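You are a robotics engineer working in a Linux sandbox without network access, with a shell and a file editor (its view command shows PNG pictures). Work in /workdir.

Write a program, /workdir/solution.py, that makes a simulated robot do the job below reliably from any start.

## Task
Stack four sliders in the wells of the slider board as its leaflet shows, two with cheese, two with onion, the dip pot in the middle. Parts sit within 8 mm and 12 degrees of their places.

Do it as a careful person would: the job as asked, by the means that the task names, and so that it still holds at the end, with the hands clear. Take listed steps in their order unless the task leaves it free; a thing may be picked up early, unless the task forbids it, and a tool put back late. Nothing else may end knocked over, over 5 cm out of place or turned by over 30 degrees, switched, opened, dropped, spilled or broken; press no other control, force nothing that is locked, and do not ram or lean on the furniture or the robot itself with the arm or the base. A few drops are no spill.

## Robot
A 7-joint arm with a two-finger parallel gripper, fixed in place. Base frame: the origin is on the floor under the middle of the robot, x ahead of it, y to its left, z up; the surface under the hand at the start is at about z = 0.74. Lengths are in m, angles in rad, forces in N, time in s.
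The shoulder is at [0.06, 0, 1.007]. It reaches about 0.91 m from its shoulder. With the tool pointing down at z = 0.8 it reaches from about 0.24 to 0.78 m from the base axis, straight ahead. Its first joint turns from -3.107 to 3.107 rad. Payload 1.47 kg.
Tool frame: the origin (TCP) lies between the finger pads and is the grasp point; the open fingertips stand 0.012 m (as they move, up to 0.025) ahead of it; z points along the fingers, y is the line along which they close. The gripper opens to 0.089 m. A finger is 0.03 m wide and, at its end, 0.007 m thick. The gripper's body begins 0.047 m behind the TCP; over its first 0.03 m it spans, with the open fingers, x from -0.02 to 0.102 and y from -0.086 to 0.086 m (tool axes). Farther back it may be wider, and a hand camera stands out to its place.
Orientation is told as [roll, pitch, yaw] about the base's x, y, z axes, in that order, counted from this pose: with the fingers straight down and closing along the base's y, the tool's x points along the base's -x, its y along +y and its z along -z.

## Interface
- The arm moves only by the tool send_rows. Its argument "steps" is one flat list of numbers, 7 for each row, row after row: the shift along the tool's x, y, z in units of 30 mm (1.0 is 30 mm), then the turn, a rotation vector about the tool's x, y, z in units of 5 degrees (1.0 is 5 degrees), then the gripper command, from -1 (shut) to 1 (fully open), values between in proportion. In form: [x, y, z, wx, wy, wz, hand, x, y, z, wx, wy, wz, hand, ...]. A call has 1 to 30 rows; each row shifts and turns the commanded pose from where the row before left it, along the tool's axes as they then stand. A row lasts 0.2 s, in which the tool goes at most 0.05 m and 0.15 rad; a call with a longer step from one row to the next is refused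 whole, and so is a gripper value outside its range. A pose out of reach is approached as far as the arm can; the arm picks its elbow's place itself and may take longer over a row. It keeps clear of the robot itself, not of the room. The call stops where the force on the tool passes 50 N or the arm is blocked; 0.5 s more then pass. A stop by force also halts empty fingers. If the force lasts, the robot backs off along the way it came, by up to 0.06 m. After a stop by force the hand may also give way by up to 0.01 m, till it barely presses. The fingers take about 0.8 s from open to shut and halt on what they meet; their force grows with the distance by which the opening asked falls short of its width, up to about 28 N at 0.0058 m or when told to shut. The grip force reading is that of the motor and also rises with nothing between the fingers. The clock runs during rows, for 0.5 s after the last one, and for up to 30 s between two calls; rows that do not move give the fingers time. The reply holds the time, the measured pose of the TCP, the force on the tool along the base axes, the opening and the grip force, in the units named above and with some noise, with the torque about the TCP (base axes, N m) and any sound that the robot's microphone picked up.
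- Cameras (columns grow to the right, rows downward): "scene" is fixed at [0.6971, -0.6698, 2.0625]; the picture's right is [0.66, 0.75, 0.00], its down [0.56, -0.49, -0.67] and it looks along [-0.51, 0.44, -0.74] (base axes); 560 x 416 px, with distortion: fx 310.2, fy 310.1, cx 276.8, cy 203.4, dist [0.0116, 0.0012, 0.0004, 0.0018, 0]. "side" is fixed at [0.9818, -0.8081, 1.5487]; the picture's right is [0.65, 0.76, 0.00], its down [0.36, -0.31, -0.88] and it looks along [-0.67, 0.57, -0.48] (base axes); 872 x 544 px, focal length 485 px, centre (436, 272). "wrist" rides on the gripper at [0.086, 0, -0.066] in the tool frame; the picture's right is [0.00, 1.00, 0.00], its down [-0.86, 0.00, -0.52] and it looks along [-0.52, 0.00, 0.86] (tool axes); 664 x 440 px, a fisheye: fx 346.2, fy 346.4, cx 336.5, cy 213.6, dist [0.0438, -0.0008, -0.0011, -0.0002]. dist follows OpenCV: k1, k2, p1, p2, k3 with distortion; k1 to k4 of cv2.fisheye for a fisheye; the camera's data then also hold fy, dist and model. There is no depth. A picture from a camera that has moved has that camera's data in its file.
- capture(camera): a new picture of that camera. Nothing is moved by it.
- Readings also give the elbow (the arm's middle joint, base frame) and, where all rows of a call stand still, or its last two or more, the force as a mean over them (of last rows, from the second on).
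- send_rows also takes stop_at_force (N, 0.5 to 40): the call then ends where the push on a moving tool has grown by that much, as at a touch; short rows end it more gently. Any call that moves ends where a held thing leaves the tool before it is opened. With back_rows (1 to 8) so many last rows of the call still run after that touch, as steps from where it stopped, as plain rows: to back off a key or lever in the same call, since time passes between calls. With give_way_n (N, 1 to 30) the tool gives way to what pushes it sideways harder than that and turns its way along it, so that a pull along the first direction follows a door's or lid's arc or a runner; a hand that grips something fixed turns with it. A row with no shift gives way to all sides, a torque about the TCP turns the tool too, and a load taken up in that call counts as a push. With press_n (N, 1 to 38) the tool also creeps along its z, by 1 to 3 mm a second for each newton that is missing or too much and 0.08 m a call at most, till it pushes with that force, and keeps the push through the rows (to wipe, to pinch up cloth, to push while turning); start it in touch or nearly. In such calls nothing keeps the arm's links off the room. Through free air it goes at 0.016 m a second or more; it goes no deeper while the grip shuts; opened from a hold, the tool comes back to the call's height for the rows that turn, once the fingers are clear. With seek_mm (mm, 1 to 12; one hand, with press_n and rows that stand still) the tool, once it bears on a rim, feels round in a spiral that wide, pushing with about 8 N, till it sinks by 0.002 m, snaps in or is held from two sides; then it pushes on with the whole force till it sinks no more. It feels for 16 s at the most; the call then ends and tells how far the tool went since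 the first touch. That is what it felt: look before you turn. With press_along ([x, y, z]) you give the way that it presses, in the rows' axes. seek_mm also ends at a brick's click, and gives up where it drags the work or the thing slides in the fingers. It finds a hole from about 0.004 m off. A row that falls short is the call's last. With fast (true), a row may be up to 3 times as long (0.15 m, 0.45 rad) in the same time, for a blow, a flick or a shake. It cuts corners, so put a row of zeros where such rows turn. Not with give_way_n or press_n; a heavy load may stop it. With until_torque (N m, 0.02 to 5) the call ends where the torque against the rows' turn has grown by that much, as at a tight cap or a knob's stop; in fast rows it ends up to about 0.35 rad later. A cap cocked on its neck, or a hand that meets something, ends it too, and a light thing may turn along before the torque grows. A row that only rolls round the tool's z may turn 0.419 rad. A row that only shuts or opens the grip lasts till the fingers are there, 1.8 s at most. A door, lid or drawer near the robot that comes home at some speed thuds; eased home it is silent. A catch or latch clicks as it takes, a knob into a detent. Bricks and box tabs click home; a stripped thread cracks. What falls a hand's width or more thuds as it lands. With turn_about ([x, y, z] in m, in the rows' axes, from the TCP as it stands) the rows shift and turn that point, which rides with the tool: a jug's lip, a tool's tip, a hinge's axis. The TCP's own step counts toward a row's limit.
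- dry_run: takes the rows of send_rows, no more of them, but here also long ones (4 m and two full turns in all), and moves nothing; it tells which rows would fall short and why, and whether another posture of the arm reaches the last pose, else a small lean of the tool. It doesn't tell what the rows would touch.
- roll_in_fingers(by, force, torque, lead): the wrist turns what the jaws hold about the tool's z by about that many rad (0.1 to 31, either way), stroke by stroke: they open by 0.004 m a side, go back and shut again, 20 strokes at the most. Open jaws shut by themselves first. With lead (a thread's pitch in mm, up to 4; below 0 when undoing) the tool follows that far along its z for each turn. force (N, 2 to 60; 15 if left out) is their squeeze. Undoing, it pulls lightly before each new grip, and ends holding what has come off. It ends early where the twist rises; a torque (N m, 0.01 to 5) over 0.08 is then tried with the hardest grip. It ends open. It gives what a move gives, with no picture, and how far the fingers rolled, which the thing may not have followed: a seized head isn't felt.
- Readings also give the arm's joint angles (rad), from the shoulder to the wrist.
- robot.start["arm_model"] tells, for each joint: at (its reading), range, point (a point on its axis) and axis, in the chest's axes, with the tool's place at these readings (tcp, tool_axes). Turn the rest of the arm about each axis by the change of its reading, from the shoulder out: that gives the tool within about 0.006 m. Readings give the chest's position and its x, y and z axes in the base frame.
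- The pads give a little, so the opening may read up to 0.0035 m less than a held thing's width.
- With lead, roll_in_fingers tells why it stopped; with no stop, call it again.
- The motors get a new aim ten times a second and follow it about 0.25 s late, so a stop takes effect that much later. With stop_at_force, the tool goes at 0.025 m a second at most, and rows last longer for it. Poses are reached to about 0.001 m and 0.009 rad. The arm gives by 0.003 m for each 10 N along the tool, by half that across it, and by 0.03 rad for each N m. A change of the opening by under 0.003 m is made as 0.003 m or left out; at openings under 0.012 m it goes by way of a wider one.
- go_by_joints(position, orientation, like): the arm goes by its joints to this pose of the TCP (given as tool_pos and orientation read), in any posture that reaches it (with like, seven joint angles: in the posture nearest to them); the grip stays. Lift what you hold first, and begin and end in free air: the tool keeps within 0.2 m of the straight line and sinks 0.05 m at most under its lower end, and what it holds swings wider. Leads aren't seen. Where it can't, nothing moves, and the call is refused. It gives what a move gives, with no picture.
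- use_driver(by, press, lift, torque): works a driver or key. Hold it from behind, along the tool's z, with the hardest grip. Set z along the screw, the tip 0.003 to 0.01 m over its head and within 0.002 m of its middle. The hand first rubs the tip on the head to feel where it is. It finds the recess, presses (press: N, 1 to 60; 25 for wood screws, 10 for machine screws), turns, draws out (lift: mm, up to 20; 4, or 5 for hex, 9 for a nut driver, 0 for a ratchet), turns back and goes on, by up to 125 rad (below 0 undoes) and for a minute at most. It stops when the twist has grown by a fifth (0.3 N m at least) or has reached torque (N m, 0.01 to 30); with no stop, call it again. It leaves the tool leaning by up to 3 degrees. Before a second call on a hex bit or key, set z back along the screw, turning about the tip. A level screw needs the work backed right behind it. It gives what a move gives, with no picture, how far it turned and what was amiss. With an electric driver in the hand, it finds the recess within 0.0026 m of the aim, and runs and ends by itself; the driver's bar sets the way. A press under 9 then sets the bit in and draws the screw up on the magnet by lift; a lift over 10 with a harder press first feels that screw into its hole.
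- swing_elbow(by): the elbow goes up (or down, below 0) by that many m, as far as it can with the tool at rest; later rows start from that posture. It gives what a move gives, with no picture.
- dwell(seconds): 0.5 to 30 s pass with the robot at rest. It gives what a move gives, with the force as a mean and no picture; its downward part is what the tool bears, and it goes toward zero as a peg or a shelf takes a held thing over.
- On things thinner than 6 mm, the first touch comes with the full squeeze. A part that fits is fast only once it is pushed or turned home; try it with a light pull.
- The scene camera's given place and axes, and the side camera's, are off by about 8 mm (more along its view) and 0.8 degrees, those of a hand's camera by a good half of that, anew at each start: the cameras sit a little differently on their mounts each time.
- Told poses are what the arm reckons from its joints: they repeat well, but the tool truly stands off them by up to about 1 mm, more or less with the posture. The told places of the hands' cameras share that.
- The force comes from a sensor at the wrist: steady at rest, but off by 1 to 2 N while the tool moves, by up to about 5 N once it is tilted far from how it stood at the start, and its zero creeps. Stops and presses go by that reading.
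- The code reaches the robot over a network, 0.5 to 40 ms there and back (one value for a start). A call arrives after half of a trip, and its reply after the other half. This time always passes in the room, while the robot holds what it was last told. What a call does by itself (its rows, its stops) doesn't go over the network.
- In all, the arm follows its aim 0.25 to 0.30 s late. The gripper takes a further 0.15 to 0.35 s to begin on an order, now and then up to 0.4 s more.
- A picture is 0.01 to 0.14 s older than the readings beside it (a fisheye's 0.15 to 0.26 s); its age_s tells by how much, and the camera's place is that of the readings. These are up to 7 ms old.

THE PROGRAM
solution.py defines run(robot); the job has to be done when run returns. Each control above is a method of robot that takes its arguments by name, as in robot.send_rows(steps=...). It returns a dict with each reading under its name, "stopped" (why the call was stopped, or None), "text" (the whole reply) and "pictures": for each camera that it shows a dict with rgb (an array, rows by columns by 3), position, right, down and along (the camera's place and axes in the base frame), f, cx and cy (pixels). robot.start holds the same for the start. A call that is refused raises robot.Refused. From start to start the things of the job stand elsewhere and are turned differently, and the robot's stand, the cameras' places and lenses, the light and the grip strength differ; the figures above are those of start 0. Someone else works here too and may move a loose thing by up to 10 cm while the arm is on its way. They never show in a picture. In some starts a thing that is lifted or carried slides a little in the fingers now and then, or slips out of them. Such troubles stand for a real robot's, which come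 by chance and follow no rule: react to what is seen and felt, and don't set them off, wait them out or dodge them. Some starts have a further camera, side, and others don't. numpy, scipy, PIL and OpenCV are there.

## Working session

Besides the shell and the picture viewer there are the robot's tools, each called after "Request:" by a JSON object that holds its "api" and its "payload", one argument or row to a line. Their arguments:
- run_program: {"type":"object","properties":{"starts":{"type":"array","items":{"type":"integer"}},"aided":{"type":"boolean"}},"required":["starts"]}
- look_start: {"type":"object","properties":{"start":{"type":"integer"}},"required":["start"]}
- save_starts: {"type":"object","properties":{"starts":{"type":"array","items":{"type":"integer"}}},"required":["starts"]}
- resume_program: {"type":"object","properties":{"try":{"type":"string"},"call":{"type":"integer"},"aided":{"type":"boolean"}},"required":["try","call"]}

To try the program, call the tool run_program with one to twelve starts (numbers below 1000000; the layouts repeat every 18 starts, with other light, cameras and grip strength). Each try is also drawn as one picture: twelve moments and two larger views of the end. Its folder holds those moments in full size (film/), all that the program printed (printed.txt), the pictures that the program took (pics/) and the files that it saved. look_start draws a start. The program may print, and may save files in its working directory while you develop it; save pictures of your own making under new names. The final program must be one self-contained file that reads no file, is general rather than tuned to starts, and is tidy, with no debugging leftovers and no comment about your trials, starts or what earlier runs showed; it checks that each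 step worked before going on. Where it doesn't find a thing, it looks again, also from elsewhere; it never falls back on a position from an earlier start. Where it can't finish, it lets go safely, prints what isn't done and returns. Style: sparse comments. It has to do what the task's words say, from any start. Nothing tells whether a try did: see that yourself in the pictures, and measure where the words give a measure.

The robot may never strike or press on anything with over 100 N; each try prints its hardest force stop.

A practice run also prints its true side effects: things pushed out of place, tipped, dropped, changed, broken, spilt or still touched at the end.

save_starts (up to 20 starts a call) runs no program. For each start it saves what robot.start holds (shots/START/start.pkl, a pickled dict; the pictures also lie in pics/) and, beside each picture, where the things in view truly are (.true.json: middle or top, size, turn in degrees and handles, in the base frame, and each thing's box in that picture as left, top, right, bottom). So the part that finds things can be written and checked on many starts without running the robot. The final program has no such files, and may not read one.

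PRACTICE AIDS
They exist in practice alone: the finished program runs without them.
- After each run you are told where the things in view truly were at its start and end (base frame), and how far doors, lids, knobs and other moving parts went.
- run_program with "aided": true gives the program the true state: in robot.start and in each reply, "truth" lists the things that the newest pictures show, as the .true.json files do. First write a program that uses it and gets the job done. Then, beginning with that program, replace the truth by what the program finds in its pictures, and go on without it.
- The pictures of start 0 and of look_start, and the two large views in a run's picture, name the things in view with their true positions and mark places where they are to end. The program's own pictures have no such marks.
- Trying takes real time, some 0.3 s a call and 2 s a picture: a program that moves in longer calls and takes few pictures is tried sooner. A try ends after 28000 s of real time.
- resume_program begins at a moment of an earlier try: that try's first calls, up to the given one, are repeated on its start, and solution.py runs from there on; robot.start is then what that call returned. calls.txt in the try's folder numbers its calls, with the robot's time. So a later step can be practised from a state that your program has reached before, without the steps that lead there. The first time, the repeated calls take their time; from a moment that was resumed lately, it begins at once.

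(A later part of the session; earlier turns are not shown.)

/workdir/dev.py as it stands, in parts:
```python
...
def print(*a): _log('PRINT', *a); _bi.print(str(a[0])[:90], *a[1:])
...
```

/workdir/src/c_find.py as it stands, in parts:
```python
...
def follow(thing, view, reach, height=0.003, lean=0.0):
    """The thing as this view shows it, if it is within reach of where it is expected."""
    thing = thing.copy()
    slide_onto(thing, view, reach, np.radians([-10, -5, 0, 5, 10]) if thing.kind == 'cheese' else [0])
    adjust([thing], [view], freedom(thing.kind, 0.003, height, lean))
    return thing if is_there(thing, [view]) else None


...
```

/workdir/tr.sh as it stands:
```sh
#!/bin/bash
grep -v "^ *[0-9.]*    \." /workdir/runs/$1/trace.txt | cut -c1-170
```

Request:
{"api": "run_program", "payload": {
  "starts": [1,2,3,4,5,6],
  "aided": true
}}

```text
start 1: the program ran to its end; ended at 632 s after 467 calls; force stops 0; side effects: none; picture: runs/014_start1/film.png
truly, at the start (base frame, m): slider board middle [0.261, 0.573, 0.748], turned -55.0 degrees; dip pot middle [0.128, 0.49, 0.755], turned -146.0 degrees; bun base middle [0.021, 0.586, 0.752], turned 133.0 degrees; grilled patty middle [0.235, 0.329, 0.751], turned -66.0 degrees; cheese square middle [0.307, 0.269, 0.751], turned -46.0 degrees; bun top middle [-0.036, 0.647, 0.756], turned 133.0 degrees; bun base middle [0.082, 0.643, 0.752], turned -157.0 degrees; grilled patty middle [0.309, 0.387, 0.751], turned 169.0 degrees; cheese square middle [0.367, 0.327, 0.751], turned -40.0 degrees; bun top middle [0.024, 0.704, 0.756], turned -177.0 degrees; bun base middle [0.142, 0.7, 0.752], turned -87.0 degrees; grilled patty middle [0.369, 0.445, 0.751], turned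 -156.0 degrees; onion slice middle [0.427, 0.384, 0.752], turned -34.0 degrees; bun top middle [0.085, 0.761, 0.756], turned -127.0 degrees; bun base middle [0.203, 0.757, 0.752], turned -17.0 degrees; grilled patty middle [0.363, 0.224, 0.747], turned -139.0 degrees
truly, at the end (base frame, m): slider board middle [0.261, 0.573, 0.748], turned -55.0 degrees; dip pot middle [0.26, 0.573, 0.767], turned 167.0 degrees; bun base middle [0.189, 0.587, 0.76], turned 74.0 degrees; grilled patty middle [0.335, 0.561, 0.775], turned -93.0 degrees; cheese square middle [0.248, 0.499, 0.784], turned -145.0 degrees; bun top middle [0.189, 0.587, 0.799], turned 70.0 degrees; bun base middle [0.249, 0.501, 0.76], turned 150.0 degrees; grilled patty middle [0.275, 0.646, 0.775], turned 147.0 degrees; cheese square middle [0.187, 0.586, 0.784], turned 35.0 degrees; bun top middle [0.249, 0.501, 0.799], turned 125.0 degrees; bun base middle [0.275, 0.646, 0.76], turned -135.0 degrees; grilled patty middle [0.189, 0.587, 0.775], turned -177.0 degrees; onion slice middle [0.333, 0.561, 0.785], turned -45.0 degrees; bun top middle [0.274, 0.646, 0.801], turned -180.0 degrees; bun base middle [0.333, 0.561, 0.76], turned -61.0 degrees; grilled patty middle [0.25, 0.502, 0.775], turned -111.0 degrees
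Trying again: the cheese is no longer where it was seen.
Trying again: the cheese is no longer where it was seen.
Done: four sliders and the dip pot are on the board.

start 2: the program ran to its end; ended at 616 s after 459 calls; force stops 0; side effects: none; picture: runs/014_start2/film.png
truly, at the start (base frame, m): slider board middle [0.377, 0.546, 0.748], turned -45.0 degrees; dip pot middle [0.23, 0.405, 0.755], turned 24.0 degrees; bun base middle [0.112, 0.516, 0.752], turned 135.0 degrees; grilled patty middle [0.257, 0.316, 0.747], turned -12.0 degrees; cheese square middle [0.428, 0.26, 0.751], turned -49.0 degrees; bun top middle [0.053, 0.575, 0.756], turned 135.0 degrees; bun base middle [0.169, 0.452, 0.748], turned -127.0 degrees; grilled patty middle [0.436, 0.378, 0.751], turned 166.0 degrees; cheese square middle [0.491, 0.315, 0.751], turned -43.0 degrees; bun top middle [0.111, 0.634, 0.756], turned -175.0 degrees; bun base middle [0.229, 0.634, 0.752], turned -85.0 degrees; grilled patty middle [0.498, 0.432, 0.751], turned -159.0 degrees; onion slice middle [0.553, 0.369, 0.752], turned -37.0 degrees; bun top middle [0.169, 0.693, 0.756], turned -125.0 degrees; bun base middle [0.287, 0.693, 0.752], turned -15.0 degrees; grilled patty middle [0.561, 0.487, 0.751], turned -124.0 degrees
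truly, at the end (base frame, m): slider board middle [0.378, 0.546, 0.748], turned -45.0 degrees; dip pot middle [0.378, 0.546, 0.767], turned 1.0 degrees; bun base middle [0.305, 0.547, 0.76], turned 96.0 degrees; grilled patty middle [0.452, 0.547, 0.775], turned -25.0 degrees; cheese square middle [0.377, 0.471, 0.784], turned -46.0 degrees; bun top middle [0.305, 0.546, 0.799], turned 89.0 degrees; bun base middle [0.378, 0.473, 0.76], turned -159.0 degrees; grilled patty middle [0.304, 0.547, 0.775], turned 166.0 degrees; cheese square middle [0.304, 0.545, 0.784], turned -46.0 degrees; bun top middle [0.378, 0.62, 0.801], turned 145.0 degrees; bun base middle [0.378, 0.62, 0.76], turned -114.0 degrees; grilled patty middle [0.379, 0.62, 0.775], turned -158.0 degrees; onion slice middle [0.378, 0.619, 0.785], turned -29.0 degrees; bun top middle [0.378, 0.473, 0.799], turned -161.0 degrees; bun base middle [0.451, 0.546, 0.76], turned -50.0 degrees; grilled patty middle [0.377, 0.473, 0.775], turned -124.0 degrees
Done: four sliders and the dip pot are on the board.

start 3: the program ran to its end; ended at 599 s after 444 calls; force stops 0; side effects: none; picture: runs/014_start3/film.png
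truly, at the start (base frame, m): slider board middle [0.332, 0.435, 0.748], turned -141.0 degrees; dip pot middle [0.157, 0.32, 0.755], turned -54.0 degrees; bun base middle [0.066, 0.419, 0.752], turned 133.0 degrees; grilled patty middle [0.512, 0.164, 0.747], turned 137.0 degrees; cheese square middle [0.379, 0.138, 0.751], turned -45.0 degrees; bun top middle [0.009, 0.48, 0.756], turned 133.0 degrees; bun base middle [0.127, 0.475, 0.752], turned -157.0 degrees; grilled patty middle [0.32, 0.192, 0.751], turned 143.0 degrees; cheese square middle [0.437, 0.197, 0.751], turned -39.0 degrees; bun top middle [0.07, 0.537, 0.756], turned -177.0 degrees; bun base middle [0.188, 0.531, 0.752], turned -87.0 degrees; grilled patty middle [0.253, 0.288, 0.747], turned -115.0 degrees; onion slice middle [0.496, 0.256, 0.752], turned -33.0 degrees; bun top middle [0.13, 0.593, 0.756], turned -127.0 degrees; bun base middle [0.248, 0.588, 0.752], turned -17.0 degrees; grilled patty middle [0.431, 0.3, 0.751], turned -53.0 degrees
truly, at the end (base frame, m): slider board middle [0.332, 0.435, 0.748], turned -141.0 degrees; dip pot middle [0.331, 0.435, 0.767], turned -87.0 degrees; bun base middle [0.26, 0.444, 0.76], turned 82.0 degrees; grilled patty middle [0.326, 0.364, 0.775], turned 157.0 degrees; cheese square middle [0.323, 0.361, 0.784], turned -51.0 degrees; bun top middle [0.259, 0.444, 0.799], turned 75.0 degrees; bun base middle [0.338, 0.509, 0.76], turned 160.0 degrees; grilled patty middle [0.259, 0.443, 0.775], turned 145.0 degrees; cheese square middle [0.257, 0.442, 0.784], turned -51.0 degrees; bun top middle [0.339, 0.509, 0.801], turned 133.0 degrees; bun base middle [0.325, 0.363, 0.76], turned -125.0 degrees; grilled patty middle [0.405, 0.429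, 0.775], turned 168.0 degrees; onion slice middle [0.406, 0.429, 0.785], turned -24.0 degrees; bun top middle [0.325, 0.363, 0.799], turned -172.0 degrees; bun base middle [0.405, 0.428, 0.76], turned -51.0 degrees; grilled patty middle [0.34, 0.509, 0.775], turned -40.0 degrees
Trying again: the patty is no longer where it was seen.
Done: four sliders and the dip pot are on the board.

start 4: the program ran to its end; ended at 367 s after 291 calls; force stops 0; side effects: none; picture: runs/014_start4/film.png
truly, at the start (base frame, m): slider board middle [0.257, 0.51, 0.748], turned -53.0 degrees; dip pot middle [0.09, 0.418, 0.755], turned 88.0 degrees; bun base middle [0.059, 0.539, 0.752], turned 135.0 degrees; grilled patty middle [0.302, 0.319, 0.751], turned 131.0 degrees; cheese square middle [0.357, 0.256, 0.751], turned -49.0 degrees; bun top middle [-0.001, 0.598, 0.756], turned 135.0 degrees; bun base middle [0.117, 0.598, 0.752], turned -155.0 degrees; grilled patty middle [0.387, 0.64, 0.747], turned 146.0 degrees; cheese square middle [0.419, 0.31, 0.751], turned -43.0 degrees; bun top middle [0.057, 0.657, 0.756], turned -175.0 degrees; bun base middle [0.175, 0.657, 0.752], turned -85.0 degrees; grilled patty middle [0.426, 0.428, 0.751], turned -159.0 degrees; onion slice middle [0.482, 0.365, 0.752], turned -37.0 degrees; bun top middle [0.116, 0.716, 0.756], turned -125.0 degrees; bun base middle [0.234, 0.716, 0.752], turned -15.0 degrees; grilled patty middle [0.489, 0.483, 0.751], turned -124.0 degrees
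truly, at the end (base frame, m): slider board middle [0.257, 0.51, 0.748], turned -53.0 degrees; dip pot middle [0.257, 0.51, 0.767], turned 44.0 degrees; bun base middle [0.186, 0.521, 0.76], turned 82.0 degrees; grilled patty middle [0.185, 0.522, 0.775], turned 116.0 degrees; cheese square middle [0.357, 0.256, 0.751], turned -49.0 degrees; bun top middle [-0.001, 0.598, 0.756], turned 135.0 degrees; bun base middle [0.247, 0.438, 0.76], turned 158.0 degrees; grilled patty middle [0.387, 0.64, 0.747], turned 146.0 degrees; cheese square middle [0.419, 0.31, 0.751], turned -43.0 degrees; bun top middle [0.057, 0.657, 0.756], turned -175.0 degrees; bun base middle [0.33, 0.5, 0.76], turned -128.0 degrees; grilled patty middle [0.426, 0.428, 0.751], turned -159.0 degrees; onion slice middle [0.482, 0.365, 0.752], turned -37.0 degrees; bun top middle [0.116, 0.716, 0.756], turned -125.0 degrees; bun base middle [0.268, 0.583, 0.76], turned -69.0 degrees; grilled patty middle [0.489, 0.483, 0.751], turned -124.0 degrees
Trying again: the patty slipped out of the fingers.
Stopping: the arm was held up (None).
Not done: 1 x bun base, 4 x patty, 2 x onion, 2 x cheese, 4 x bun top

start 5: the program ran to its end; ended at 767 s after 595 calls; force stops 0; side effects: none; picture: runs/014_start5/film.png
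truly, at the start (base frame, m): slider board middle [0.371, 0.467, 0.748], turned -53.0 degrees; dip pot middle [0.286, 0.296, 0.755], turned 9.0 degrees; bun base middle [0.128, 0.462, 0.752], turned 134.0 degrees; grilled patty middle [0.356, 0.226, 0.751], turned 134.0 degrees; cheese square middle [0.414, 0.165, 0.751], turned -46.0 degrees; bun top middle [0.07, 0.522, 0.756], turned 134.0 degrees; bun base middle [0.194, 0.381, 0.748], turned -86.0 degrees; grilled patty middle [0.416, 0.283, 0.751], turned 169.0 degrees; cheese square middle [0.474, 0.222, 0.751], turned -40.0 degrees; bun top middle [0.129, 0.58, 0.756], turned -176.0 degrees; bun base middle [0.205, 0.536, 0.752], turned 44.0 degrees; grilled patty middle [0.476, 0.34, 0.751], turned -156.0 degrees; onion slice middle [0.534, 0.28, 0.752], turned -34.0 degrees; bun top middle [0.189, 0.637, 0.756], turned -126.0 degrees; bun base middle [0.307, 0.634, 0.752], turned -16.0 degrees; grilled patty middle [0.536, 0.398, 0.751], turned -121.0 degrees
truly, at the end (base frame, m): slider board middle [0.371, 0.467, 0.748], turned -53.0 degrees; dip pot middle [0.371, 0.466, 0.767], turned -59.0 degrees; bun base middle [0.299, 0.477, 0.76], turned 89.0 degrees; grilled patty middle [0.362, 0.395, 0.775], turned 133.0 degrees; cheese square middle [0.359, 0.393, 0.784], turned -53.0 degrees; bun top middle [0.299, 0.478, 0.799], turned 81.0 degrees; bun base middle [0.361, 0.394, 0.76], turned -120.0 degrees; grilled patty middle [0.446, 0.458, 0.775], turned 167.0 degrees; cheese square middle [0.297, 0.477, 0.784], turned -53.0 degrees; bun top middle [0.381, 0.54, 0.801], turned 138.0 degrees; bun base middle [0.382, 0.541, 0.76], turned 6.0 degrees; grilled patty middle [0.299, 0.478, 0.775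], turned -158.0 degrees; onion slice middle [0.444, 0.458, 0.785], turned -27.0 degrees; bun top middle [0.362, 0.395, 0.799], turned -168.0 degrees; bun base middle [0.445, 0.457, 0.76], turned -55.0 degrees; grilled patty middle [0.382, 0.54, 0.775], turned -124.0 degrees
Trying again: the dip pot is no longer where it was seen.
Trying again: the dip pot is no longer where it was seen.
Trying again: the cheese slipped out of the fingers.
Done: four sliders and the dip pot are on the board.

start 6: the program ran to its end; ended at 745 s after 565 calls; force stops 0; side effects: none; picture: runs/014_start6/film.png
truly, at the start (base frame, m): slider board middle [0.344, 0.529, 0.748], turned -56.0 degrees; dip pot middle [0.215, 0.383, 0.755], turned -48.0 degrees; bun base middle [0.174, 0.469, 0.748], turned -16.0 degrees; grilled patty middle [0.284, 0.346, 0.747], turned 12.0 degrees; cheese square middle [0.449, 0.251, 0.751], turned -43.0 degrees; bun top middle [0.043, 0.582, 0.756], turned 135.0 degrees; bun base middle [0.161, 0.58, 0.752], turned -155.0 degrees; grilled patty middle [0.445, 0.369, 0.751], turned 172.0 degrees; cheese square middle [0.506, 0.311, 0.751], turned -37.0 degrees; bun top middle [0.103, 0.64, 0.756], turned -175.0 degrees; bun base middle [0.416, 0.669, 0.748], turned 132.0 degrees; grilled patty middle [0.502, 0.429, 0.751], turned -153.0 degrees; onion slice middle [0.563, 0.372, 0.752], turned -31.0 degrees; bun top middle [0.162, 0.698, 0.756], turned -125.0 degrees; bun base middle [0.28, 0.696, 0.752], turned -15.0 degrees; grilled patty middle [0.558, 0.49, 0.751], turned -118.0 degrees
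truly, at the end (base frame, m): slider board middle [0.344, 0.529, 0.748], turned -56.0 degrees; dip pot middle [0.344, 0.529, 0.767], turned -82.0 degrees; bun base middle [0.331, 0.457, 0.76], turned -58.0 degrees; grilled patty middle [0.273, 0.544, 0.775], turned -20.0 degrees; cheese square middle [0.33, 0.456, 0.784], turned 34.0 degrees; bun top middle [0.273, 0.543, 0.799], turned 77.0 degrees; bun base middle [0.273, 0.543, 0.76], turned 159.0 degrees; grilled patty middle [0.331, 0.458, 0.775], turned 162.0 degrees; cheese square middle [0.27, 0.542, 0.784], turned 34.0 degrees; bun top middle [0.331, 0.457, 0.799], turned 133.0 degrees; bun base middle [0.416, 0.516, 0.76], turned 89.0 degrees; grilled patty middle [0.358, 0.602, 0.775], turned -156.0 degrees; onion slice middle [0.358, 0.601, 0.785], turned -34.0 degrees; bun top middle [0.358, 0.602, 0.801], turned -173.0 degrees; bun base middle [0.358, 0.602, 0.76], turned -53.0 degrees; grilled patty middle [0.416, 0.515, 0.775], turned -121.0 degrees
Trying again: the patty is no longer where it was seen.
Trying again: the cheese is no longer where it was seen.
Trying again: the cheese is no longer where it was seen.
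Done: four sliders and the dip pot are on the board.
```

```bash
cd /workdir; grep -n "PICK patty" runs/014_start4/trace.txt; awk '/PICK patty/{f=1} f' runs/014_start4/trace.txt | grep -v STOCK | cut -c1-200 | sed -n '1,140p' | grep -v "w 0.0887 0\.[0-9] q6 [-0-9.]* q7 [-0-9.]* $" | cut -c1-190
```

```text
262: 215.9 PICK patty [301.6, 319.1, 744.1] lean 0.0 sup 0.95 ERR [-0.4, 0.1, 0.1] tilt 0
 215.9 PICK patty [301.6, 319.1, 744.1] lean 0.0 sup 0.95 ERR [-0.4, 0.1, 0.1] tilt 0
 215.9 PLAN twist 0 tilt 0 gap 10.3
 217.8    . 163 [0.3023, 0.3192, 0.8799] [0.0, -0.002, -2.22] F [0.6, 0.5, -0.2] w 0.0704 0.0 q6 0.83 q7 0.12 
 218.8    . 164 [0.3019, 0.3197, 0.88] [0.002, -0.003, -2.218] F [-0.1, -0.2, 0.0] w 0.0704 0.0 q6 0.83 q7 0.12 
 218.8 PIC 31
 218.8 follow patty [301.1, 318.9, 743.9] lean 0.0 sup 0.91 ERR [-0.9, -0.1, -0.1] tilt 0
 218.8 settle_pose patty [301.1, 318.9, 743.8] lean 0.0 sup 0.91 ERR [-0.9, -0.1, -0.2] tilt 0
 223.2    . 166 [0.3022, 0.3194, 0.7884] [0.002, -0.003, -2.218] F [0.2, -0.1, -0.3] w 0.0704 0.1 q6 0.55 q7 -0.16 
 224.2    . 167 [0.3018, 0.3196, 0.7886] [0.002, -0.003, -2.218] F [0.2, -0.1, -0.2] w 0.0704 0.1 q6 0.55 q7 -0.16 
 224.2 PIC 32
 224.2 follow patty [301.0, 318.8, 744.2] lean 0.0 sup 0.83 ERR [-1.0, -0.2, 0.2] tilt 0
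 224.2 settle_pose patty [301.1, 318.9, 744.2] lean 0.0 sup 0.86 ERR [-0.9, -0.1, 0.2] tilt 0
 226.2    . 169 [0.3013, 0.3185, 0.7701] [0.002, -0.003, -2.218] F [-0.1, -0.3, 0.0] w 0.0704 0.0 q6 0.50 q7 -0.25 
 228.3    . 170 [0.3012, 0.3185, 0.7703] [0.002, -0.003, -2.218] F [-0.2, -0.3, 0.4] w 0.0541 3.1 q6 0.50 q7 -0.25 
 229.3    . 171 [0.3012, 0.3185, 0.7703] [0.002, -0.003, -2.218] F [-0.1, -0.3, 0.5] w 0.0541 3.3 q6 0.50 q7 -0.25 
 230.4    . 172 [0.3012, 0.3185, 0.7703] [0.002, -0.003, -2.218] F [-0.2, -0.2, 0.5] w 0.0541 3.1 q6 0.50 q7 -0.25 
 230.4 GRIPPED 0.0541 3.1
 230.4 PLACE (-1, 1) patty [184.0, 520.5, 768.0] lean 0.0 sup 0.00 ERR [-118.0, 201.5, 24.0] tilt 0
 231.7    . 173 [0.3014, 0.3182, 0.8241] [0.002, -0.002, -2.218] F [-0.2, -0.1, -0.5] w 0.0541 2.8 q6 0.64 q7 -0.02 
 234.3    . 174 [0.1839, 0.5195, 0.8248] [0.002, -0.004, -2.491] F [0.0, 0.4, -0.2] w 0.0541 3.1 q6 0.84 q7 0.43 
 235.8    . 175 [0.1845, 0.5203, 0.809] [0.0, -0.004, -2.491] F [-0.5, 0.4, -0.6] w 0.0541 2.9 q6 0.81 q7 0.41 
 236.8    . 176 [0.1844, 0.5203, 0.8092] [0.0, -0.004, -2.491] F [-0.3, 0.2, -0.5] w 0.0541 3.4 q6 0.81 q7 0.41 
 236.8 PIC 33
 236.8 HOLD0 patty [184.4, 520.8, 783.1] lean 0.1 sup 0.86 ERR [-0.6, -0.3, 0.1] tilt 0
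 236.8 HOLD1 patty [183.6, 519.9, 782.3] lean 0.4 sup 0.82 ERR [-1.4, -1.2, -0.7] tilt 0
 238.2    . 178 [0.1841, 0.5216, 0.8027] [0.0, -0.003, -2.499] F [-0.4, 0.3, 0.0] w 0.0525 0.1 q6 0.80 q7 0.41 stopped in row 3: the held thing left the tool; the commanded pose is 
 239.2    . 179 [0.1843, 0.5215, 0.8028] [0.0, -0.003, -2.499] F [-0.4, 0.2, -0.1] w 0.0525 0.1 q6 0.80 q7 0.41 
 240.2    . 180 [0.1843, 0.5215, 0.8028] [0.0, -0.003, -2.499] F [-0.3, 0.2, -0.2] w 0.0525 0.1 q6 0.80 q7 0.41 
 241.2    . 181 [0.1843, 0.5215, 0.8028] [0.0, -0.003, -2.499] F [-0.4, 0.2, -0.1] w 0.0525 0.1 q6 0.80 q7 0.41 
 241.2 PRINT Trying again: the patty slipped out of the fingers.
 242.2    . 182 [0.1843, 0.5215, 0.8028] [0.0, -0.003, -2.499] F [-0.4, 0.2, -0.1] w 0.0525 0.0 q6 0.80 q7 0.41 
 243.3    . 183 [0.1843, 0.5215, 0.8028] [0.0, -0.003, -2.499] F [-0.3, 0.2, 0.0] w 0.0525 0.0 q6 0.80 q7 0.41 
 244.3    . 184 [0.1843, 0.5215, 0.8028] [0.0, -0.003, -2.499] F [-0.4, 0.2, -0.1] w 0.0525 0.1 q6 0.80 q7 0.41 
 245.6    . 185 [0.1848, 0.5211, 0.8797] [-0.002, -0.003, -2.498] F [0.1, 0.0, -0.2] w 0.0525 0.1 q6 0.96 q7 0.49 
 247.8    . 186 [0.2332, 0.4855, 0.9416] [0.002, 0.455, -1.914] F [-0.4, -0.1, 0.0] w 0.0883 0.1 q6 0.38 q7 0.11 
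 248.8    . 187 [0.2334, 0.4855, 0.9415] [0.002, 0.455, -1.916] F [-0.3, 0.0, 0.1] w 0.0883 0.1 q6 0.38 q7 0.12 
 248.8 PIC 34
 250.0    . 189 [0.1223, 0.5118, 0.9415] [0.007, 0.461, -1.69] F [-0.2, -0.5, -0.4] w 0.0883 0.1 q6 0.37 q7 0.09 
 251.0    . 190 [0.1221, 0.5118, 0.9418] [0.005, 0.462, -1.69] F [-0.2, -0.6, -0.2] w 0.0883 0.0 q6 0.37 q7 0.09 
 251.0 PIC 35
 253.5    . 192 [0.2456, 0.4836, 0.9079] [-0.006, 0.471, -1.939] F [-0.3, 0.0, 0.0] w 0.0883 0.0 q6 0.25 q7 -0.03 
 254.5    . 193 [0.2457, 0.4837, 0.9079] [-0.005, 0.473, -1.939] F [-0.4, 0.1, 0.0] w 0.0883 0.0 q6 0.25 q7 -0.03 
 254.5 PIC 36
 254.5 follow board [257.0, 510.3, 740.0] lean 0.0 sup 0.99 ERR [-0.0, 0.3, 0.5] tilt 0 dyaw -0.2
 254.5 follow pot [256.2, 509.7, 752.2] lean 0.1 sup 0.98 ERR [-0.8, -0.3, 0.2] tilt 0
 254.5 follow base [268.1, 583.5, 752.0] lean 0.6 sup 0.72 ERR [0.1, 0.4, -0.0] tilt 0
 254.5 follow base [329.7, 499.9, 752.0] lean 0.1 sup 0.73 ERR [-0.3, -0.1, -0.0] tilt 0
 254.5 follow None base [184.2, 520.9, 752.0] lean 0.0 sup 0.00 ERR [-1.8, -0.1, -0.0] tilt 0
 254.5 NOTSIT (-1, 1)
 255.5    . 195 [0.1765, 0.4925, 0.8794] [0.002, 0.452, -1.808] F [0.0, -0.4, -0.7] w 0.0883 0.0 q6 0.19 q7 -0.05 
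 256.6    . 196 [0.1767, 0.4922, 0.8799] [0.0, 0.45, -1.806] F [-0.3, -0.1, -0.2] w 0.0883 0.1 q6 0.19 q7 -0.06 
 256.6 PIC 37
 258.9    . 198 [0.1893, 0.5142, 0.8799] [-0.004, 0.25, -0.808] F [-0.2, -0.1, -0.2] w 0.0883 0.1 q6 0.81 q7 -1.41 
 260.0    . 199 [0.1892, 0.5141, 0.8801] [-0.003, 0.251, -0.81] F [-0.3, -0.1, -0.1] w 0.0883 0.1 q6 0.81 q7 -1.40 
 260.0 PIC 38
 260.0 follow None base [184.2, 520.9, 752.0] lean 0.0 sup 0.00 ERR [-1.8, -0.1, -0.0] tilt 0
 260.0 NOTSIT (-1, 1)
 260.0 follow None base [184.2, 520.9, 752.0] lean 0.0 sup 0.00 ERR [-1.8, -0.1, -0.0] tilt 0
 260.0 NOTSIT (-1, 1)
 262.6    . 201 [0.2332, 0.485, 0.9424] [-0.002, 0.462, -1.915] F [-0.3, -0.3, -0.3] w 0.0883 0.1 q6 0.37 q7 0.06 
 263.7    . 202 [0.2334, 0.4848, 0.9424] [-0.002, 0.462, -1.915] F [-0.1, -0.2, -0.3] w 0.0883 0.1 q6 0.37 q7 0.06 
 263.7 PIC 39
 264.9    . 204 [0.1219, 0.5115, 0.9409] [0.007, 0.459, -1.691] F [-0.1, 0.1, -0.1] w 0.0883 0.0 q6 0.37 q7 0.06 
 265.9    . 205 [0.1223, 0.5115, 0.9412] [0.005, 0.46, -1.691] F [-0.1, 0.0, 0.0] w 0.0883 0.0 q6 0.37 q7 0.05 
 265.9 PIC 40
 265.9 follow base [247.1, 438.3, 752.2] lean 0.3 sup 0.79 ERR [0.1, 0.3, 0.2] tilt 0
 269.8    . 207 [0.4352, 0.344, 0.9922] [-0.002, 0.409, -2.403] F [-0.1, -0.3, 0.0] w 0.0883 0.0 q6 0.61 q7 0.15 
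 270.8    . 208 [0.4353, 0.3439, 0.9922] [0.0, 0.41, -2.401] F [-0.2, -0.3, 0.1] w 0.0883 0.2 q6 0.61 q7 0.15 
 270.8 PIC 41
 272.6    . 210 [0.3026, 0.5318, 0.9901] [0.003, 0.482, -2.0] F [-0.1, -0.2, -0.1] w 0.0883 0.0 q6 0.51 q7 -0.04 
 273.6    . 211 [0.3022, 0.5315, 0.9899] [0.001, 0.485, -2.0] F [-0.2, -0.3, -0.1] w 0.0883 0.1 q6 0.51 q7 -0.04 
 273.6 PIC 42
 275.4    . 213 [0.1609, 0.6937, 0.991] [0.002, 0.475, -1.721] F [-0.1, -0.6, 0.2] w 0.0883 0.0 q6 0.68 q7 -0.13 
 276.4    . 214 [0.1601, 0.6929, 0.9902] [0.0, 0.475, -1.719] F [-0.1, -0.4, 0.0] w 0.0883 0.1 q6 0.68 q7 -0.13 
 276.4 PIC 43
 278.2    . 216 [-0.0013, 0.5655, 0.9902] [0.0, 0.486, -1.468] F [0.0, -0.4, 0.0] w 0.0883 0.1 q6 0.50 q7 0.00 
 279.2    . 217 [-0.0014, 0.5656, 0.9903] [-0.002, 0.485, -1.459] F [-0.1, 0.2, 0.0] w 0.0883 0.1 q6 0.50 q7 -0.02 
 279.2 PIC 44
 280.9    . 219 [0.1186, 0.448, 0.9876] [0.0, 0.199, -1.695] F [-0.1, 0.1, 0.3] w 0.0883 0.0 q6 0.89 q7 0.08 
 281.9    . 220 [0.1184, 0.4481, 0.9877] [-0.002, 0.201, -1.695] F [-0.1, -0.1, 0.1] w 0.0883 0.1 q6 0.89 q7 0.08 
 281.9 PIC 45
 284.0    . 222 [0.3353, 0.2899, 0.9742] [-0.003, 0.018, -2.335] F [-0.5, -0.1, 0.0] w 0.0883 0.0 q6 1.11 q7 0.17 
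 285.1    . 223 [0.3352, 0.2898, 0.9742] [-0.002, 0.017, -2.334] F [-0.5, -0.1, 0.0] w 0.0883 0.1 q6 1.11 q7 0.17 
 285.1 PIC 46
 290.8    . 225 [0.4172, 0.0683, 0.9307] [0.0, 0.0, -2.951] F [0.0, -0.2, -0.1] w 0.0883 0.1 q6 1.07 q7 0.36 
 291.9    . 226 [0.4163, 0.0688, 0.9306] [0.002, 0.0, -2.951] F [-0.2, -0.2, -0.1] w 0.0883 0.1 q6 1.07 q7 0.36 
 291.9 PIC 47
 294.0    . 228 [0.4535, 0.2051, 0.9414] [0.0, 0.23, -2.667] F [-0.2, 0.1, -0.4] w 0.0883 0.1 q6 0.75 q7 0.27 
 295.0    . 229 [0.4536, 0.205, 0.9415] [0.0, 0.23, -2.667] F [-0.2, 0.1, -0.2] w 0.0883 0.1 q6 0.75 q7 0.27 
 295.0 PIC 48
 296.4    . 231 [0.5448, 0.2808, 0.9416] [0.003, 0.473, -2.611] F [-0.5, 0.2, -0.3] w 0.0883 0.0 q6 0.38 q7 -0.16 
 297.4    . 232 [0.5453, 0.2809, 0.9411] [0.0, 0.48, -2.615] F [-0.5, -0.2, -0.4] w 0.0883 0.1 q6 0.37 q7 -0.17 
 297.4 PIC 49
 299.3    . 234 [0.4399, 0.4904, 0.9406] [0.002, 0.48, -2.232] F [-0.3, -0.5, -0.2] w 0.0883 0.0 q6 0.45 q7 -0.27 
 300.3    . 235 [0.4404, 0.4898, 0.9409] [0.0, 0.48, -2.234] F [-0.2, -0.4, -0.2] w 0.0883 0.1 q6 0.45 q7 -0.27 
 300.3 PIC 50
 302.9    . 237 [0.3043, 0.6774, 0.9418] [0.005, 0.484, -1.918] F [-0.4, -0.1, 0.1] w 0.0883 0.1 q6 0.62 q7 -0.26 
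 303.9    . 238 [0.3043, 0.6773, 0.9418] [0.005, 0.484, -1.918] F [-0.5, 0.0, 0.1] w 0.0883 0.0 q6 0.62 q7 -0.26 
 303.9 PIC 51
 305.8    . 240 [0.1447, 0.8123, 0.9381] [0.0, 0.562, -1.677] F [-0.3, -0.1, -0.1] w 0.0883 0.0 q6 0.74 q7 -0.15 
 306.8    . 241 [0.1448, 0.8122, 0.9381] [0.0, 0.564, -1.677] F [-0.4, -0.2, 0.1] w 0.0883 0.1 q6 0.74 q7 -0.15 
 306.8 PIC 52
 309.0    . 243 [0.0263, 0.7114, 0.9419] [-0.001, 0.48, -1.526] F [-0.1, 0.0, -0.4] w 0.0883 0.0 q6 0.59 q7 -0.21 
 310.0    . 244 [0.0264, 0.7113, 0.9416] [-0.001, 0.48, -1.526] F [-0.2, 0.0, -0.3] w 0.0883 0.0 q6 0.59 q7 -0.21 
 310.0 PIC 53
 312.2    . 246 [-0.1114, 0.653, 0.9415] [0.0, 0.481, -1.316] F [-0.4, 0.2, -0.4] w 0.0883 0.1 q6 0.51 q7 -0.18 
 313.2    . 247 [-0.1115, 0.653, 0.9416] [0.0, 0.481, -1.316] F [-0.5, 0.1, -0.2] w 0.0883 0.0 q6 0.51 q7 -0.18 
 313.2 PIC 54
 315.8    . 249 [0.0077, 0.4763, 0.9419] [-0.002, 0.339, -1.459] F [-0.2, -0.3, -0.2] w 0.0883 0.0 q6 0.56 q7 0.10 
 316.8    . 250 [0.0078, 0.4764, 0.9421] [-0.002, 0.34, -1.459] F [-0.2, -0.2, -0.1] w 0.0883 0.0 q6 0.56 q7 0.10 
 316.8 PIC 55
 319.0    . 252 [0.1505, 0.5346, 0.9407] [0.002, 0.483, -1.736] F [-0.2, -0.1, -0.4] w 0.0883 0.0 q6 0.34 q7 -0.01 
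 320.0    . 253 [0.1506, 0.5346, 0.9407] [0.002, 0.483, -1.736] F [-0.2, -0.1, -0.3] w 0.0883 0.0 q6 0.34 q7 -0.01 
 320.0 PIC 56
 322.4    . 255 [0.2944, 0.3967, 0.9419] [-0.002, 0.283, -2.109] F [-0.3, 0.0, -0.2] w 0.0883 0.0 q6 0.66 q7 0.21 
 323.4    . 256 [0.2943, 0.3966, 0.9418] [-0.002, 0.283, -2.109] F [-0.2, -0.1, -0.2] w 0.0883 0.0 q6 0.66 q7 0.21 
 323.4 PIC 57
 324.8    . 258 [0.1891, 0.3312, 0.9313] [0.003, 0.002, -1.946] F [-0.7, -0.1, 0.2] w 0.0883 0.2 q6 1.02 q7 0.24 
 325.8    . 259 [0.1889, 0.331, 0.9309] [0.002, -0.002, -1.948] F [-0.4, -0.2, -0.3] w 0.0883 0.1 q6 1.03 q7 0.24 
 325.8 PIC 58
 336.7    . 261 [0.422, 0.3318, 0.8788] [-0.002, 0.41, -2.404] F [-0.1, 0.2, -0.1] w 0.0883 0.1 q6 0.24 q7 -0.01 
 337.7    . 262 [0.4219, 0.3323, 0.879] [-0.002, 0.412, -2.403] F [-0.2, 0.3, 0.0] w 0.0883 0.1 q6 0.24 q7 -0.01 
 337.7 PIC 59
 340.3    . 264 [0.2995, 0.5235, 0.8798] [-0.003, 0.478, -2.002] F [-0.3, 0.0, -0.2] w 0.0883 0.0 q6 0.25 q7 -0.38 
 341.4    . 265 [0.2994, 0.5236, 0.8798] [-0.003, 0.478, -2.002] F [-0.3, 0.1, -0.2] w 0.0883 0.1 q6 0.25 q7 -0.38 
 341.4 PIC 60
 343.1    . 267 [0.1605, 0.685, 0.88] [-0.002, 0.478, -1.717] F [0.1, 0.2, -0.2] w 0.0883 0.0 q6 0.45 q7 -0.35 
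 344.2    . 268 [0.1599, 0.6849, 0.8801] [-0.005, 0.48, -1.717] F [-0.3, 0.1, -0.2] w 0.0883 0.2 q6 0.45 q7 -0.35 
 344.2 PIC 61
 346.7    . 270 [-0.0003, 0.5604, 0.8795] [0.0, 0.485, -1.463] F [-0.5, 0.1, -0.1] w 0.0883 0.0 q6 0.20 q7 -0.26 
 347.7    . 271 [-0.0003, 0.5603, 0.8794] [0.0, 0.485, -1.463] F [-0.4, 0.0, -0.1] w 0.0883 0.1 q6 0.20 q7 -0.26 
 347.7 PIC 62
 349.5    . 273 [0.1124, 0.405, 0.8806] [0.003, 0.201, -1.698] F [-0.5, 0.2, -0.1] w 0.0883 0.0 q6 0.57 q7 0.22 
 350.5    . 274 [0.112, 0.4058, 0.8806] [0.003, 0.201, -1.698] F [-0.3, 0.2, -0.1] w 0.0883 0.3 q6 0.57 q7 0.22 
 350.5 PIC 63
 353.4    . 276 [0.2892, 0.2418, 0.8804] [0.0, 0.017, -2.335] F [-0.3, 0.1, -0.4] w 0.0883 0.0 q6 0.90 q7 0.38 
 354.4    . 277 [0.2892, 0.2418, 0.8804] [0.0, 0.017, -2.335] F [-0.4, 0.1, -0.3] w 0.0883 0.0 q6 0.90 q7 0.38 
 354.4 PIC 64
 356.1    . 279 [0.3746, 0.0596, 0.88] [-0.002, 0.0, -2.958] F [0.1, 0.2, -0.1] w 0.0883 0.0 q6 1.01 q7 0.52 
 357.2    . 280 [0.3745, 0.06, 0.8799] [0.001, 0.002, -2.958] F [-0.2, 0.2, 0.1] w 0.0883 0.0 q6 1.01 q7 0.52 
```

View /workdir/runs/014_start4/film.png

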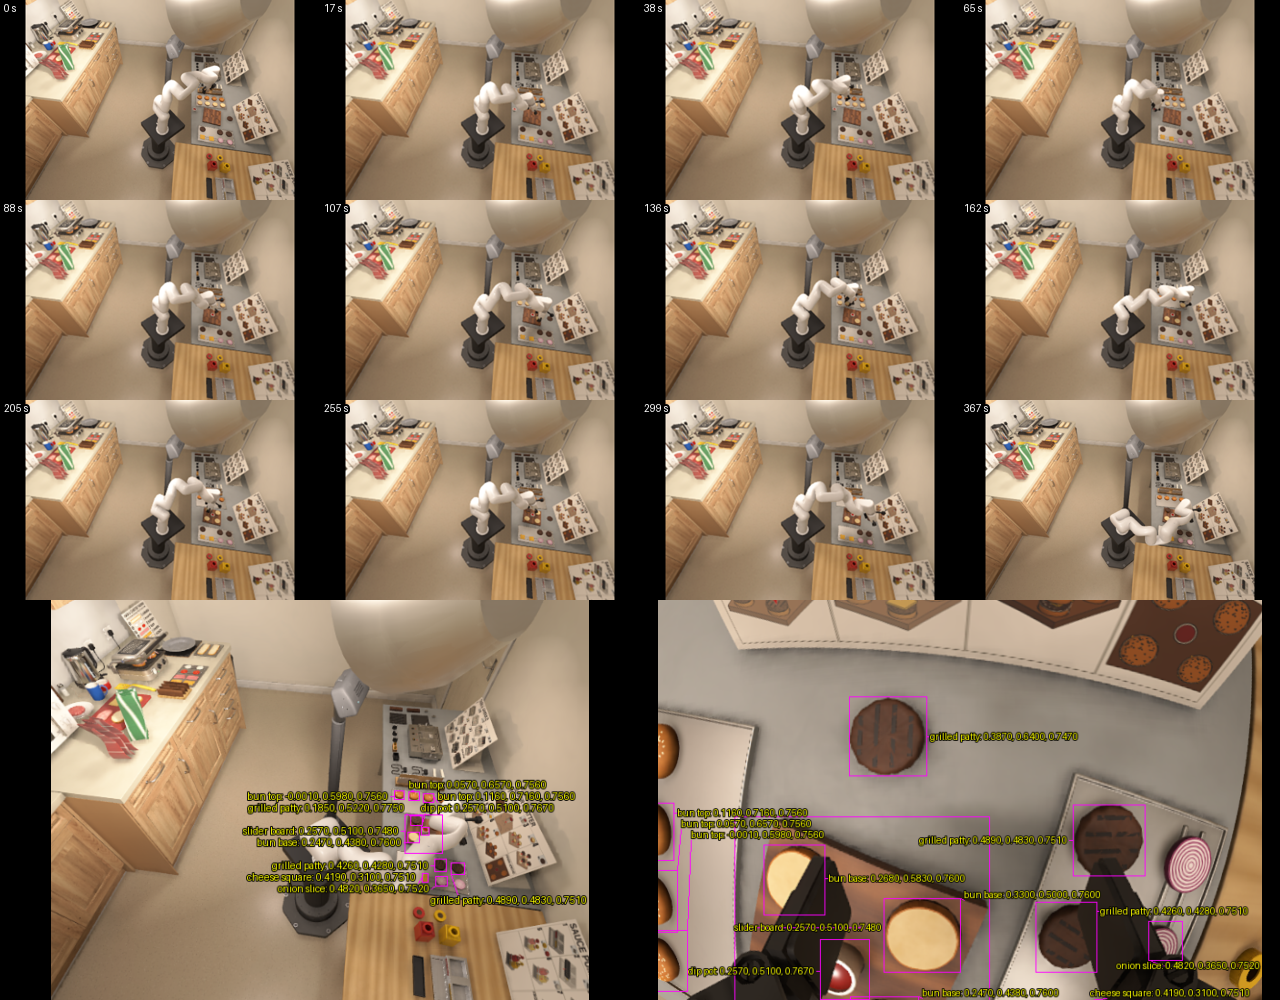

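```bash
cd /workdir && tail -16 runs/014_start4/trace.txt | cut -c1-200; tail -5 runs/014_start4/calls.txt | cut -c1-300; ls runs/014_start4; for s in 1 2 3 5 6; do echo == $s; ./tr.sh 014_start$s | grep -c NOTSIT; ./tr.sh 014_start$s | grep "CALIB\|CPU"; ./tr.sh 014_start$s | grep -B3 PRINT | grep -v "follow\|PIC" | cut -c1-130; done
```

```text
 356.1    . 279 [0.3746, 0.0596, 0.88] [-0.002, 0.0, -2.958] F [0.1, 0.2, -0.1] w 0.0883 0.0 q6 1.01 q7 0.52 
 357.2    . 280 [0.3745, 0.06, 0.8799] [0.001, 0.002, -2.958] F [-0.2, 0.2, 0.1] w 0.0883 0.0 q6 1.01 q7 0.52 
 357.2 PIC 65
 359.3    . 282 [0.4315, 0.1913, 0.8796] [0.0, 0.227, -2.665] F [0.2, -0.3, -0.5] w 0.0883 0.1 q6 0.61 q7 0.43 
 360.4    . 283 [0.4314, 0.1914, 0.8796] [0.0, 0.227, -2.665] F [0.3, -0.3, -0.5] w 0.0883 0.1 q6 0.61 q7 0.43 
 360.4 PIC 66
 361.8    . 285 [0.5407, 0.2796, 0.8795] [0.002, 0.478, -2.616] F [-0.6, 0.5, 0.1] w 0.0883 0.1 q6 0.28 q7 0.56 
 362.8    . 286 [0.5408, 0.2792, 0.8794] [0.002, 0.48, -2.616] F [-0.5, 0.2, -0.1] w 0.0883 0.1 q6 0.28 q7 0.56 
 362.8 PIC 67
 364.6    . 288 [0.4378, 0.4854, 0.8798] [0.004, 0.483, -2.229] F [-0.6, 0.4, 0.2] w 0.0883 0.1 q6 0.60 q7 0.78 
 365.6    . 289 [0.4366, 0.485, 0.8797] [0.002, 0.483, -2.231] F [-0.2, 0.3, -0.2] w 0.0883 0.1 q6 0.60 q7 0.78 
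 365.6 PIC 68
 366.9    . 291 [0.3945, 0.5451, 0.8802] [-0.002, 0.483, -2.134] F [-0.5, 0.0, -0.4] w 0.0883 0.1 q6 1.14 q7 0.84 
 366.9 PRINT Stopping: the arm was held up (None).
 366.9 PRINT Not done: 1 x bun base, 4 x patty, 2 x onion, 2 x cheese, 4 x bun top
 366.9 CPU 21.049418344
287 362.9 s capture
288 364.6 s send_rows
289 365.6 s dwell
290 365.7 s capture
291 366.9 s send_rows
calls.txt
film
film.png
pics
printed.txt
solution.py
trace.txt
views.pkl
== 1
0
  42.1 CALIB board [261.8, 573.3, 739.5] lean 0.0 sup 0.97 ERR [0.8, 0.3, 0.0] tilt 0 dyaw -0.1 [-2.4  1.   7.9 -4.6 -0.7 10.5]
 632.0 CPU 11.294187409
 402.8 settle_pose cheese [367.8, 325.5, 748.7] lean 0.0 sup 0.90 ERR [0.8, -0.5, 0.2] tilt 0 dyaw -0.4
 408.3 PRINT Trying again: the cheese is no longer where it was seen.
--
 455.5 settle_pose cheese [308.1, 268.7, 748.6] lean 0.0 sup 0.89 ERR [1.1, 0.7, 0.1] tilt 0 dyaw -0.3
 461.8 PRINT Trying again: the cheese is no longer where it was seen.
--
 632.0 PRINT Done: four sliders and the dip pot are on the board.
== 2
10
  40.7 CALIB board [377.1, 545.7, 739.1] lean 0.0 sup 0.98 ERR [0.1, -0.3, -0.4] tilt 0 dyaw -0.2 [ -4.8   1.7   3.  -14.7   4.7   1.5]
 615.5 CPU 8.889408649
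 615.5 PRINT Done: four sliders and the dip pot are on the board.
== 3
0
  40.7 CALIB board [330.7, 435.3, 739.6] lean 0.0 sup 0.97 ERR [-1.3, 0.3, 0.1] tilt 0 dyaw 0.3 [-5.2 -0.3  9.5  4.6 13.7 -1.2]
 598.9 CPU 9.684321497
 236.6 settle_pose patty [252.3, 288.0, 740.7] lean 0.0 sup 0.95 ERR [-0.7, -0.0, 0.7] tilt 0
 242.2 PRINT Trying again: the patty is no longer where it was seen.
--
 598.9 PRINT Done: four sliders and the dip pot are on the board.
== 5
25
  41.7 CALIB board [370.7, 466.6, 739.8] lean 0.0 sup 0.97 ERR [-0.3, -0.4, 0.3] tilt 0 dyaw 0.1 [ 0.2  0.1  4.5 -5.1  1.8  0.7]
 766.5 CPU 15.051088655
  48.4 settle_pose pot [286.1, 296.1, 739.9] lean 0.0 sup 0.99 ERR [0.1, 0.1, -0.1] tilt 0
  53.3 PRINT Trying again: the dip pot is no longer where it was seen.
--
  67.8 settle_pose pot [285.9, 296.2, 739.8] lean 0.0 sup 0.98 ERR [-0.1, 0.2, -0.2] tilt 0
  72.6 PRINT Trying again: the dip pot is no longer where it was seen.
--
 537.1 settle_pose cheese [413.6, 164.9, 749.1] lean 0.0 sup 0.90 ERR [-0.4, -0.1, 0.6] tilt 0 dyaw -0.3
 543.5 GRIPPED 0.0435 4.0
 543.5 PLACE (-1, -1) cheese [360.5, 393.5, 781.8] lean 0.0 sup 0.00 ERR [63.5, -83.5, 0.3] tilt 0 dyaw -0.0
 549.6 PRINT Trying again: the cheese slipped out of the fingers.
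--
 766.5 PRINT Done: four sliders and the dip pot are on the board.
== 6
21
  42.8 CALIB board [343.8, 529.4, 739.5] lean 0.0 sup 0.97 ERR [-0.2, 0.4, -0.0] tilt 0 dyaw 0.3 [-0.5  2.7  6.7  1.9 -7.3  5.5]
 744.9 CPU 13.542168710999999
 247.1 settle_pose patty [283.2, 345.9, 739.8] lean 0.0 sup 0.90 ERR [-0.8, -0.1, -0.2] tilt 0
 252.8 PRINT Trying again: the patty is no longer where it was seen.
--
 455.8 settle_pose cheese [505.7, 311.4, 748.9] lean 0.0 sup 0.88 ERR [-0.3, 0.4, 0.4] tilt 0 dyaw -0.4
 461.3 PRINT Trying again: the cheese is no longer where it was seen.
--
 539.1 settle_pose cheese [449.2, 251.0, 748.5] lean 0.0 sup 0.89 ERR [0.2, -0.0, -0.0] tilt 0 dyaw -0.3
 544.9 PRINT Trying again: the cheese is no longer where it was seen.
--
 744.9 PRINT Done: four sliders and the dip pot are on the board.
```

```bash
cd /workdir && cat > fn.py <<'E'
# list follow() failures of runs with the picture number
import sys,re
for run in sys.argv[1:]:
    pic=None
    for l in open(f'runs/{run}/trace.txt'):
        if ' PIC ' in l: pic=l.split()[-1]
        if 'follow None' in l: print(run,pic,re.sub(r'lean.*sup \S+','',l.split('None')[1].strip())[:90])
E
python fn.py 014_start{1,2,3,5,6}
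```

```text
014_start1 56 cheese [367.8, 325.5, 748.7]  ERR [0.8, -0.5, 0.2] tilt 0 dyaw -0.4
014_start1 65 cheese [308.1, 268.7, 748.6]  ERR [1.1, 0.7, 0.1] tilt 0 dyaw -0.3
014_start2 50 onion [377.2, 619.2, 781.1]  ERR [-0.8, 0.2, -0.4] tilt 0
014_start2 52 onion [377.2, 619.2, 781.1]  ERR [-0.8, 0.2, -0.4] tilt 0
014_start2 56 onion [377.1, 619.2, 781.1]  ERR [-0.9, 0.2, -0.4] tilt 0
014_start2 58 onion [377.1, 619.2, 781.1]  ERR [-0.9, 0.2, -0.4] tilt 0
014_start2 62 onion [377.4, 619.0, 781.1]  ERR [-0.6, 0.0, -0.4] tilt 0
014_start2 64 onion [377.4, 619.0, 781.1]  ERR [-0.6, 0.0, -0.4] tilt 0
014_start2 68 onion [377.3, 619.4, 781.1]  ERR [-0.7, 0.4, -0.4] tilt 0
014_start2 70 onion [377.3, 619.4, 781.1]  ERR [-0.7, 0.4, -0.4] tilt 0
014_start2 78 onion [377.1, 619.3, 781.1]  ERR [-0.9, 0.3, -0.4] tilt 0
014_start2 80 onion [377.1, 619.3, 781.1]  ERR [-0.9, 0.3, -0.4] tilt 0
014_start3 36 patty [252.3, 288.0, 740.7]  ERR [-0.7, -0.0, 0.7] tilt 0
014_start5 12 pot [286.1, 296.1, 739.9]  ERR [0.1, 0.1, -0.1] tilt 0
014_start5 17 pot [285.9, 296.2, 739.8]  ERR [-0.1, 0.2, -0.2] tilt 0
014_start5 52 patty [443.7, 456.2, 767.8]  ERR [-2.3, -1.8, -0.2] tilt 0
014_start5 58 patty [443.4, 456.4, 767.8]  ERR [-2.6, -1.6, -0.2] tilt 0
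014_start5 64 onion [380.7, 539.3, 781.8]  ERR [-153.3, 259.3, 33.3] tilt 0
014_start5 66 onion [380.7, 539.3, 781.8]  ERR [-153.3, 259.3, 33.3] tilt 0
014_start5 66 patty [443.4, 456.3, 767.8]  ERR [-2.6, -1.7, -0.2] tilt 0
014_start5 72 onion [380.9, 539.3, 781.8]  ERR [-63.1, 81.3, 0.3] tilt 0
014_start5 74 onion [380.9, 539.3, 781.8]  ERR [-63.1, 81.3, 0.3] tilt 0
014_start5 74 onion [443.5, 456.3, 781.8]  ERR [-0.5, -1.7, 0.3] tilt 0
014_start5 76 onion [443.5, 456.3, 781.8]  ERR [-0.5, -1.7, 0.3] tilt 0
014_start5 80 onion [381.1, 539.2, 781.8]  ERR [-62.9, 81.2, 0.3] tilt 0
014_start5 82 onion [381.1, 539.2, 781.8]  ERR [-62.9, 81.2, 0.3] tilt 0
014_start5 82 onion [443.6, 456.0, 781.8]  ERR [-0.4, -2.0, 0.3] tilt 0
014_start5 84 onion [443.6, 456.0, 781.8]  ERR [-0.4, -2.0, 0.3] tilt 0
014_start5 89 onion [380.8, 539.0, 781.8]  ERR [-63.2, 81.0, 0.3] tilt 0
014_start5 91 onion [380.8, 539.0, 781.8]  ERR [-63.2, 81.0, 0.3] tilt 0
014_start5 91 onion [443.4, 456.0, 781.8]  ERR [-0.6, -2.0, 0.3] tilt 0
014_start5 93 onion [443.4, 456.0, 781.8]  ERR [-0.6, -2.0, 0.3] tilt 0
014_start5 97 onion [381.0, 539.4, 781.8]  ERR [-63.0, 81.4, 0.3] tilt 0
014_start5 99 onion [381.0, 539.4, 781.8]  ERR [-63.0, 81.4, 0.3] tilt 0
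014_start5 99 onion [443.7, 456.4, 781.8]  ERR [-0.3, -1.6, 0.3] tilt 0
014_start5 101 onion [443.7, 456.4, 781.8]  ERR [-0.3, -1.6, 0.3] tilt 0
014_start5 105 onion [381.1, 539.2, 781.8]  ERR [-62.9, 81.2, 0.3] tilt 0
014_start5 107 onion [381.1, 539.2, 781.8]  ERR [-62.9, 81.2, 0.3] tilt 0
014_start5 111 onion [380.8, 539.0, 781.8]  ERR [-63.2, 81.0, 0.3] tilt 0
014_start5 113 onion [380.8, 539.0, 781.8]  ERR [-63.2, 81.0, 0.3] tilt 0
014_start6 36 patty [283.2, 345.9, 739.8]  ERR [29.2, -58.1, -0.2] tilt 0
014_start6 51 patty [330.3, 456.9, 767.5]  ERR [-0.7, -1.1, -0.5] tilt 0
014_start6 57 onion [357.4, 601.6, 781.5]  ERR [-0.6, 0.6, -0.0] tilt 0
014_start6 59 onion [357.4, 601.6, 781.5]  ERR [-0.6, 0.6, -0.0] tilt 0
014_start6 59 patty [330.0, 457.0, 767.5]  ERR [-1.0, -1.0, -0.5] tilt 0
014_start6 65 onion [357.4, 601.4, 781.5]  ERR [-0.6, 0.4, -0.0] tilt 0
014_start6 67 onion [357.4, 601.4, 781.5]  ERR [-0.6, 0.4, -0.0] tilt 0
014_start6 67 patty [330.0, 456.9, 767.5]  ERR [-1.0, -1.1, -0.5] tilt 0
014_start6 71 cheese [505.7, 311.4, 748.9]  ERR [-0.3, 0.4, 0.4] tilt 0 dyaw -0.4
014_start6 74 onion [357.5, 601.6, 781.5]  ERR [-0.5, 0.6, -0.0] tilt 0
014_start6 76 onion [357.5, 601.6, 781.5]  ERR [-0.5, 0.6, -0.0] tilt 0
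014_start6 76 patty [330.1, 457.1, 767.5]  ERR [-0.9, -0.9, -0.5] tilt 0
014_start6 82 onion [357.7, 601.8, 781.5]  ERR [-0.3, 0.8, -0.0] tilt 0
014_start6 84 onion [357.7, 601.8, 781.5]  ERR [-0.3, 0.8, -0.0] tilt 0
014_start6 84 patty [330.3, 457.3, 767.5]  ERR [-0.7, -0.7, -0.5] tilt 0
014_start6 88 cheese [449.2, 251.0, 748.5]  ERR [0.2, -0.0, -0.0] tilt 0 dyaw -0.3
014_start6 91 onion [357.4, 601.8, 781.5]  ERR [-0.6, 0.8, -0.0] tilt 0
014_start6 93 onion [357.4, 601.8, 781.5]  ERR [-0.6, 0.8, -0.0] tilt 0
014_start6 97 onion [357.6, 601.6, 781.5]  ERR [-0.4, 0.6, -0.0] tilt 0
014_start6 99 onion [357.6, 601.6, 781.5]  ERR [-0.4, 0.6, -0.0] tilt 0
014_start6 103 onion [357.4, 601.5, 781.5]  ERR [-0.6, 0.5, -0.0] tilt 0
014_start6 105 onion [357.4, 601.5, 781.5]  ERR [-0.6, 0.5, -0.0] tilt 0
014_start6 109 onion [357.5, 601.5, 781.5]  ERR [-0.5, 0.5, -0.0] tilt 0
014_start6 111 onion [357.5, 601.5, 781.5]  ERR [-0.5, 0.5, -0.0] tilt 0
```

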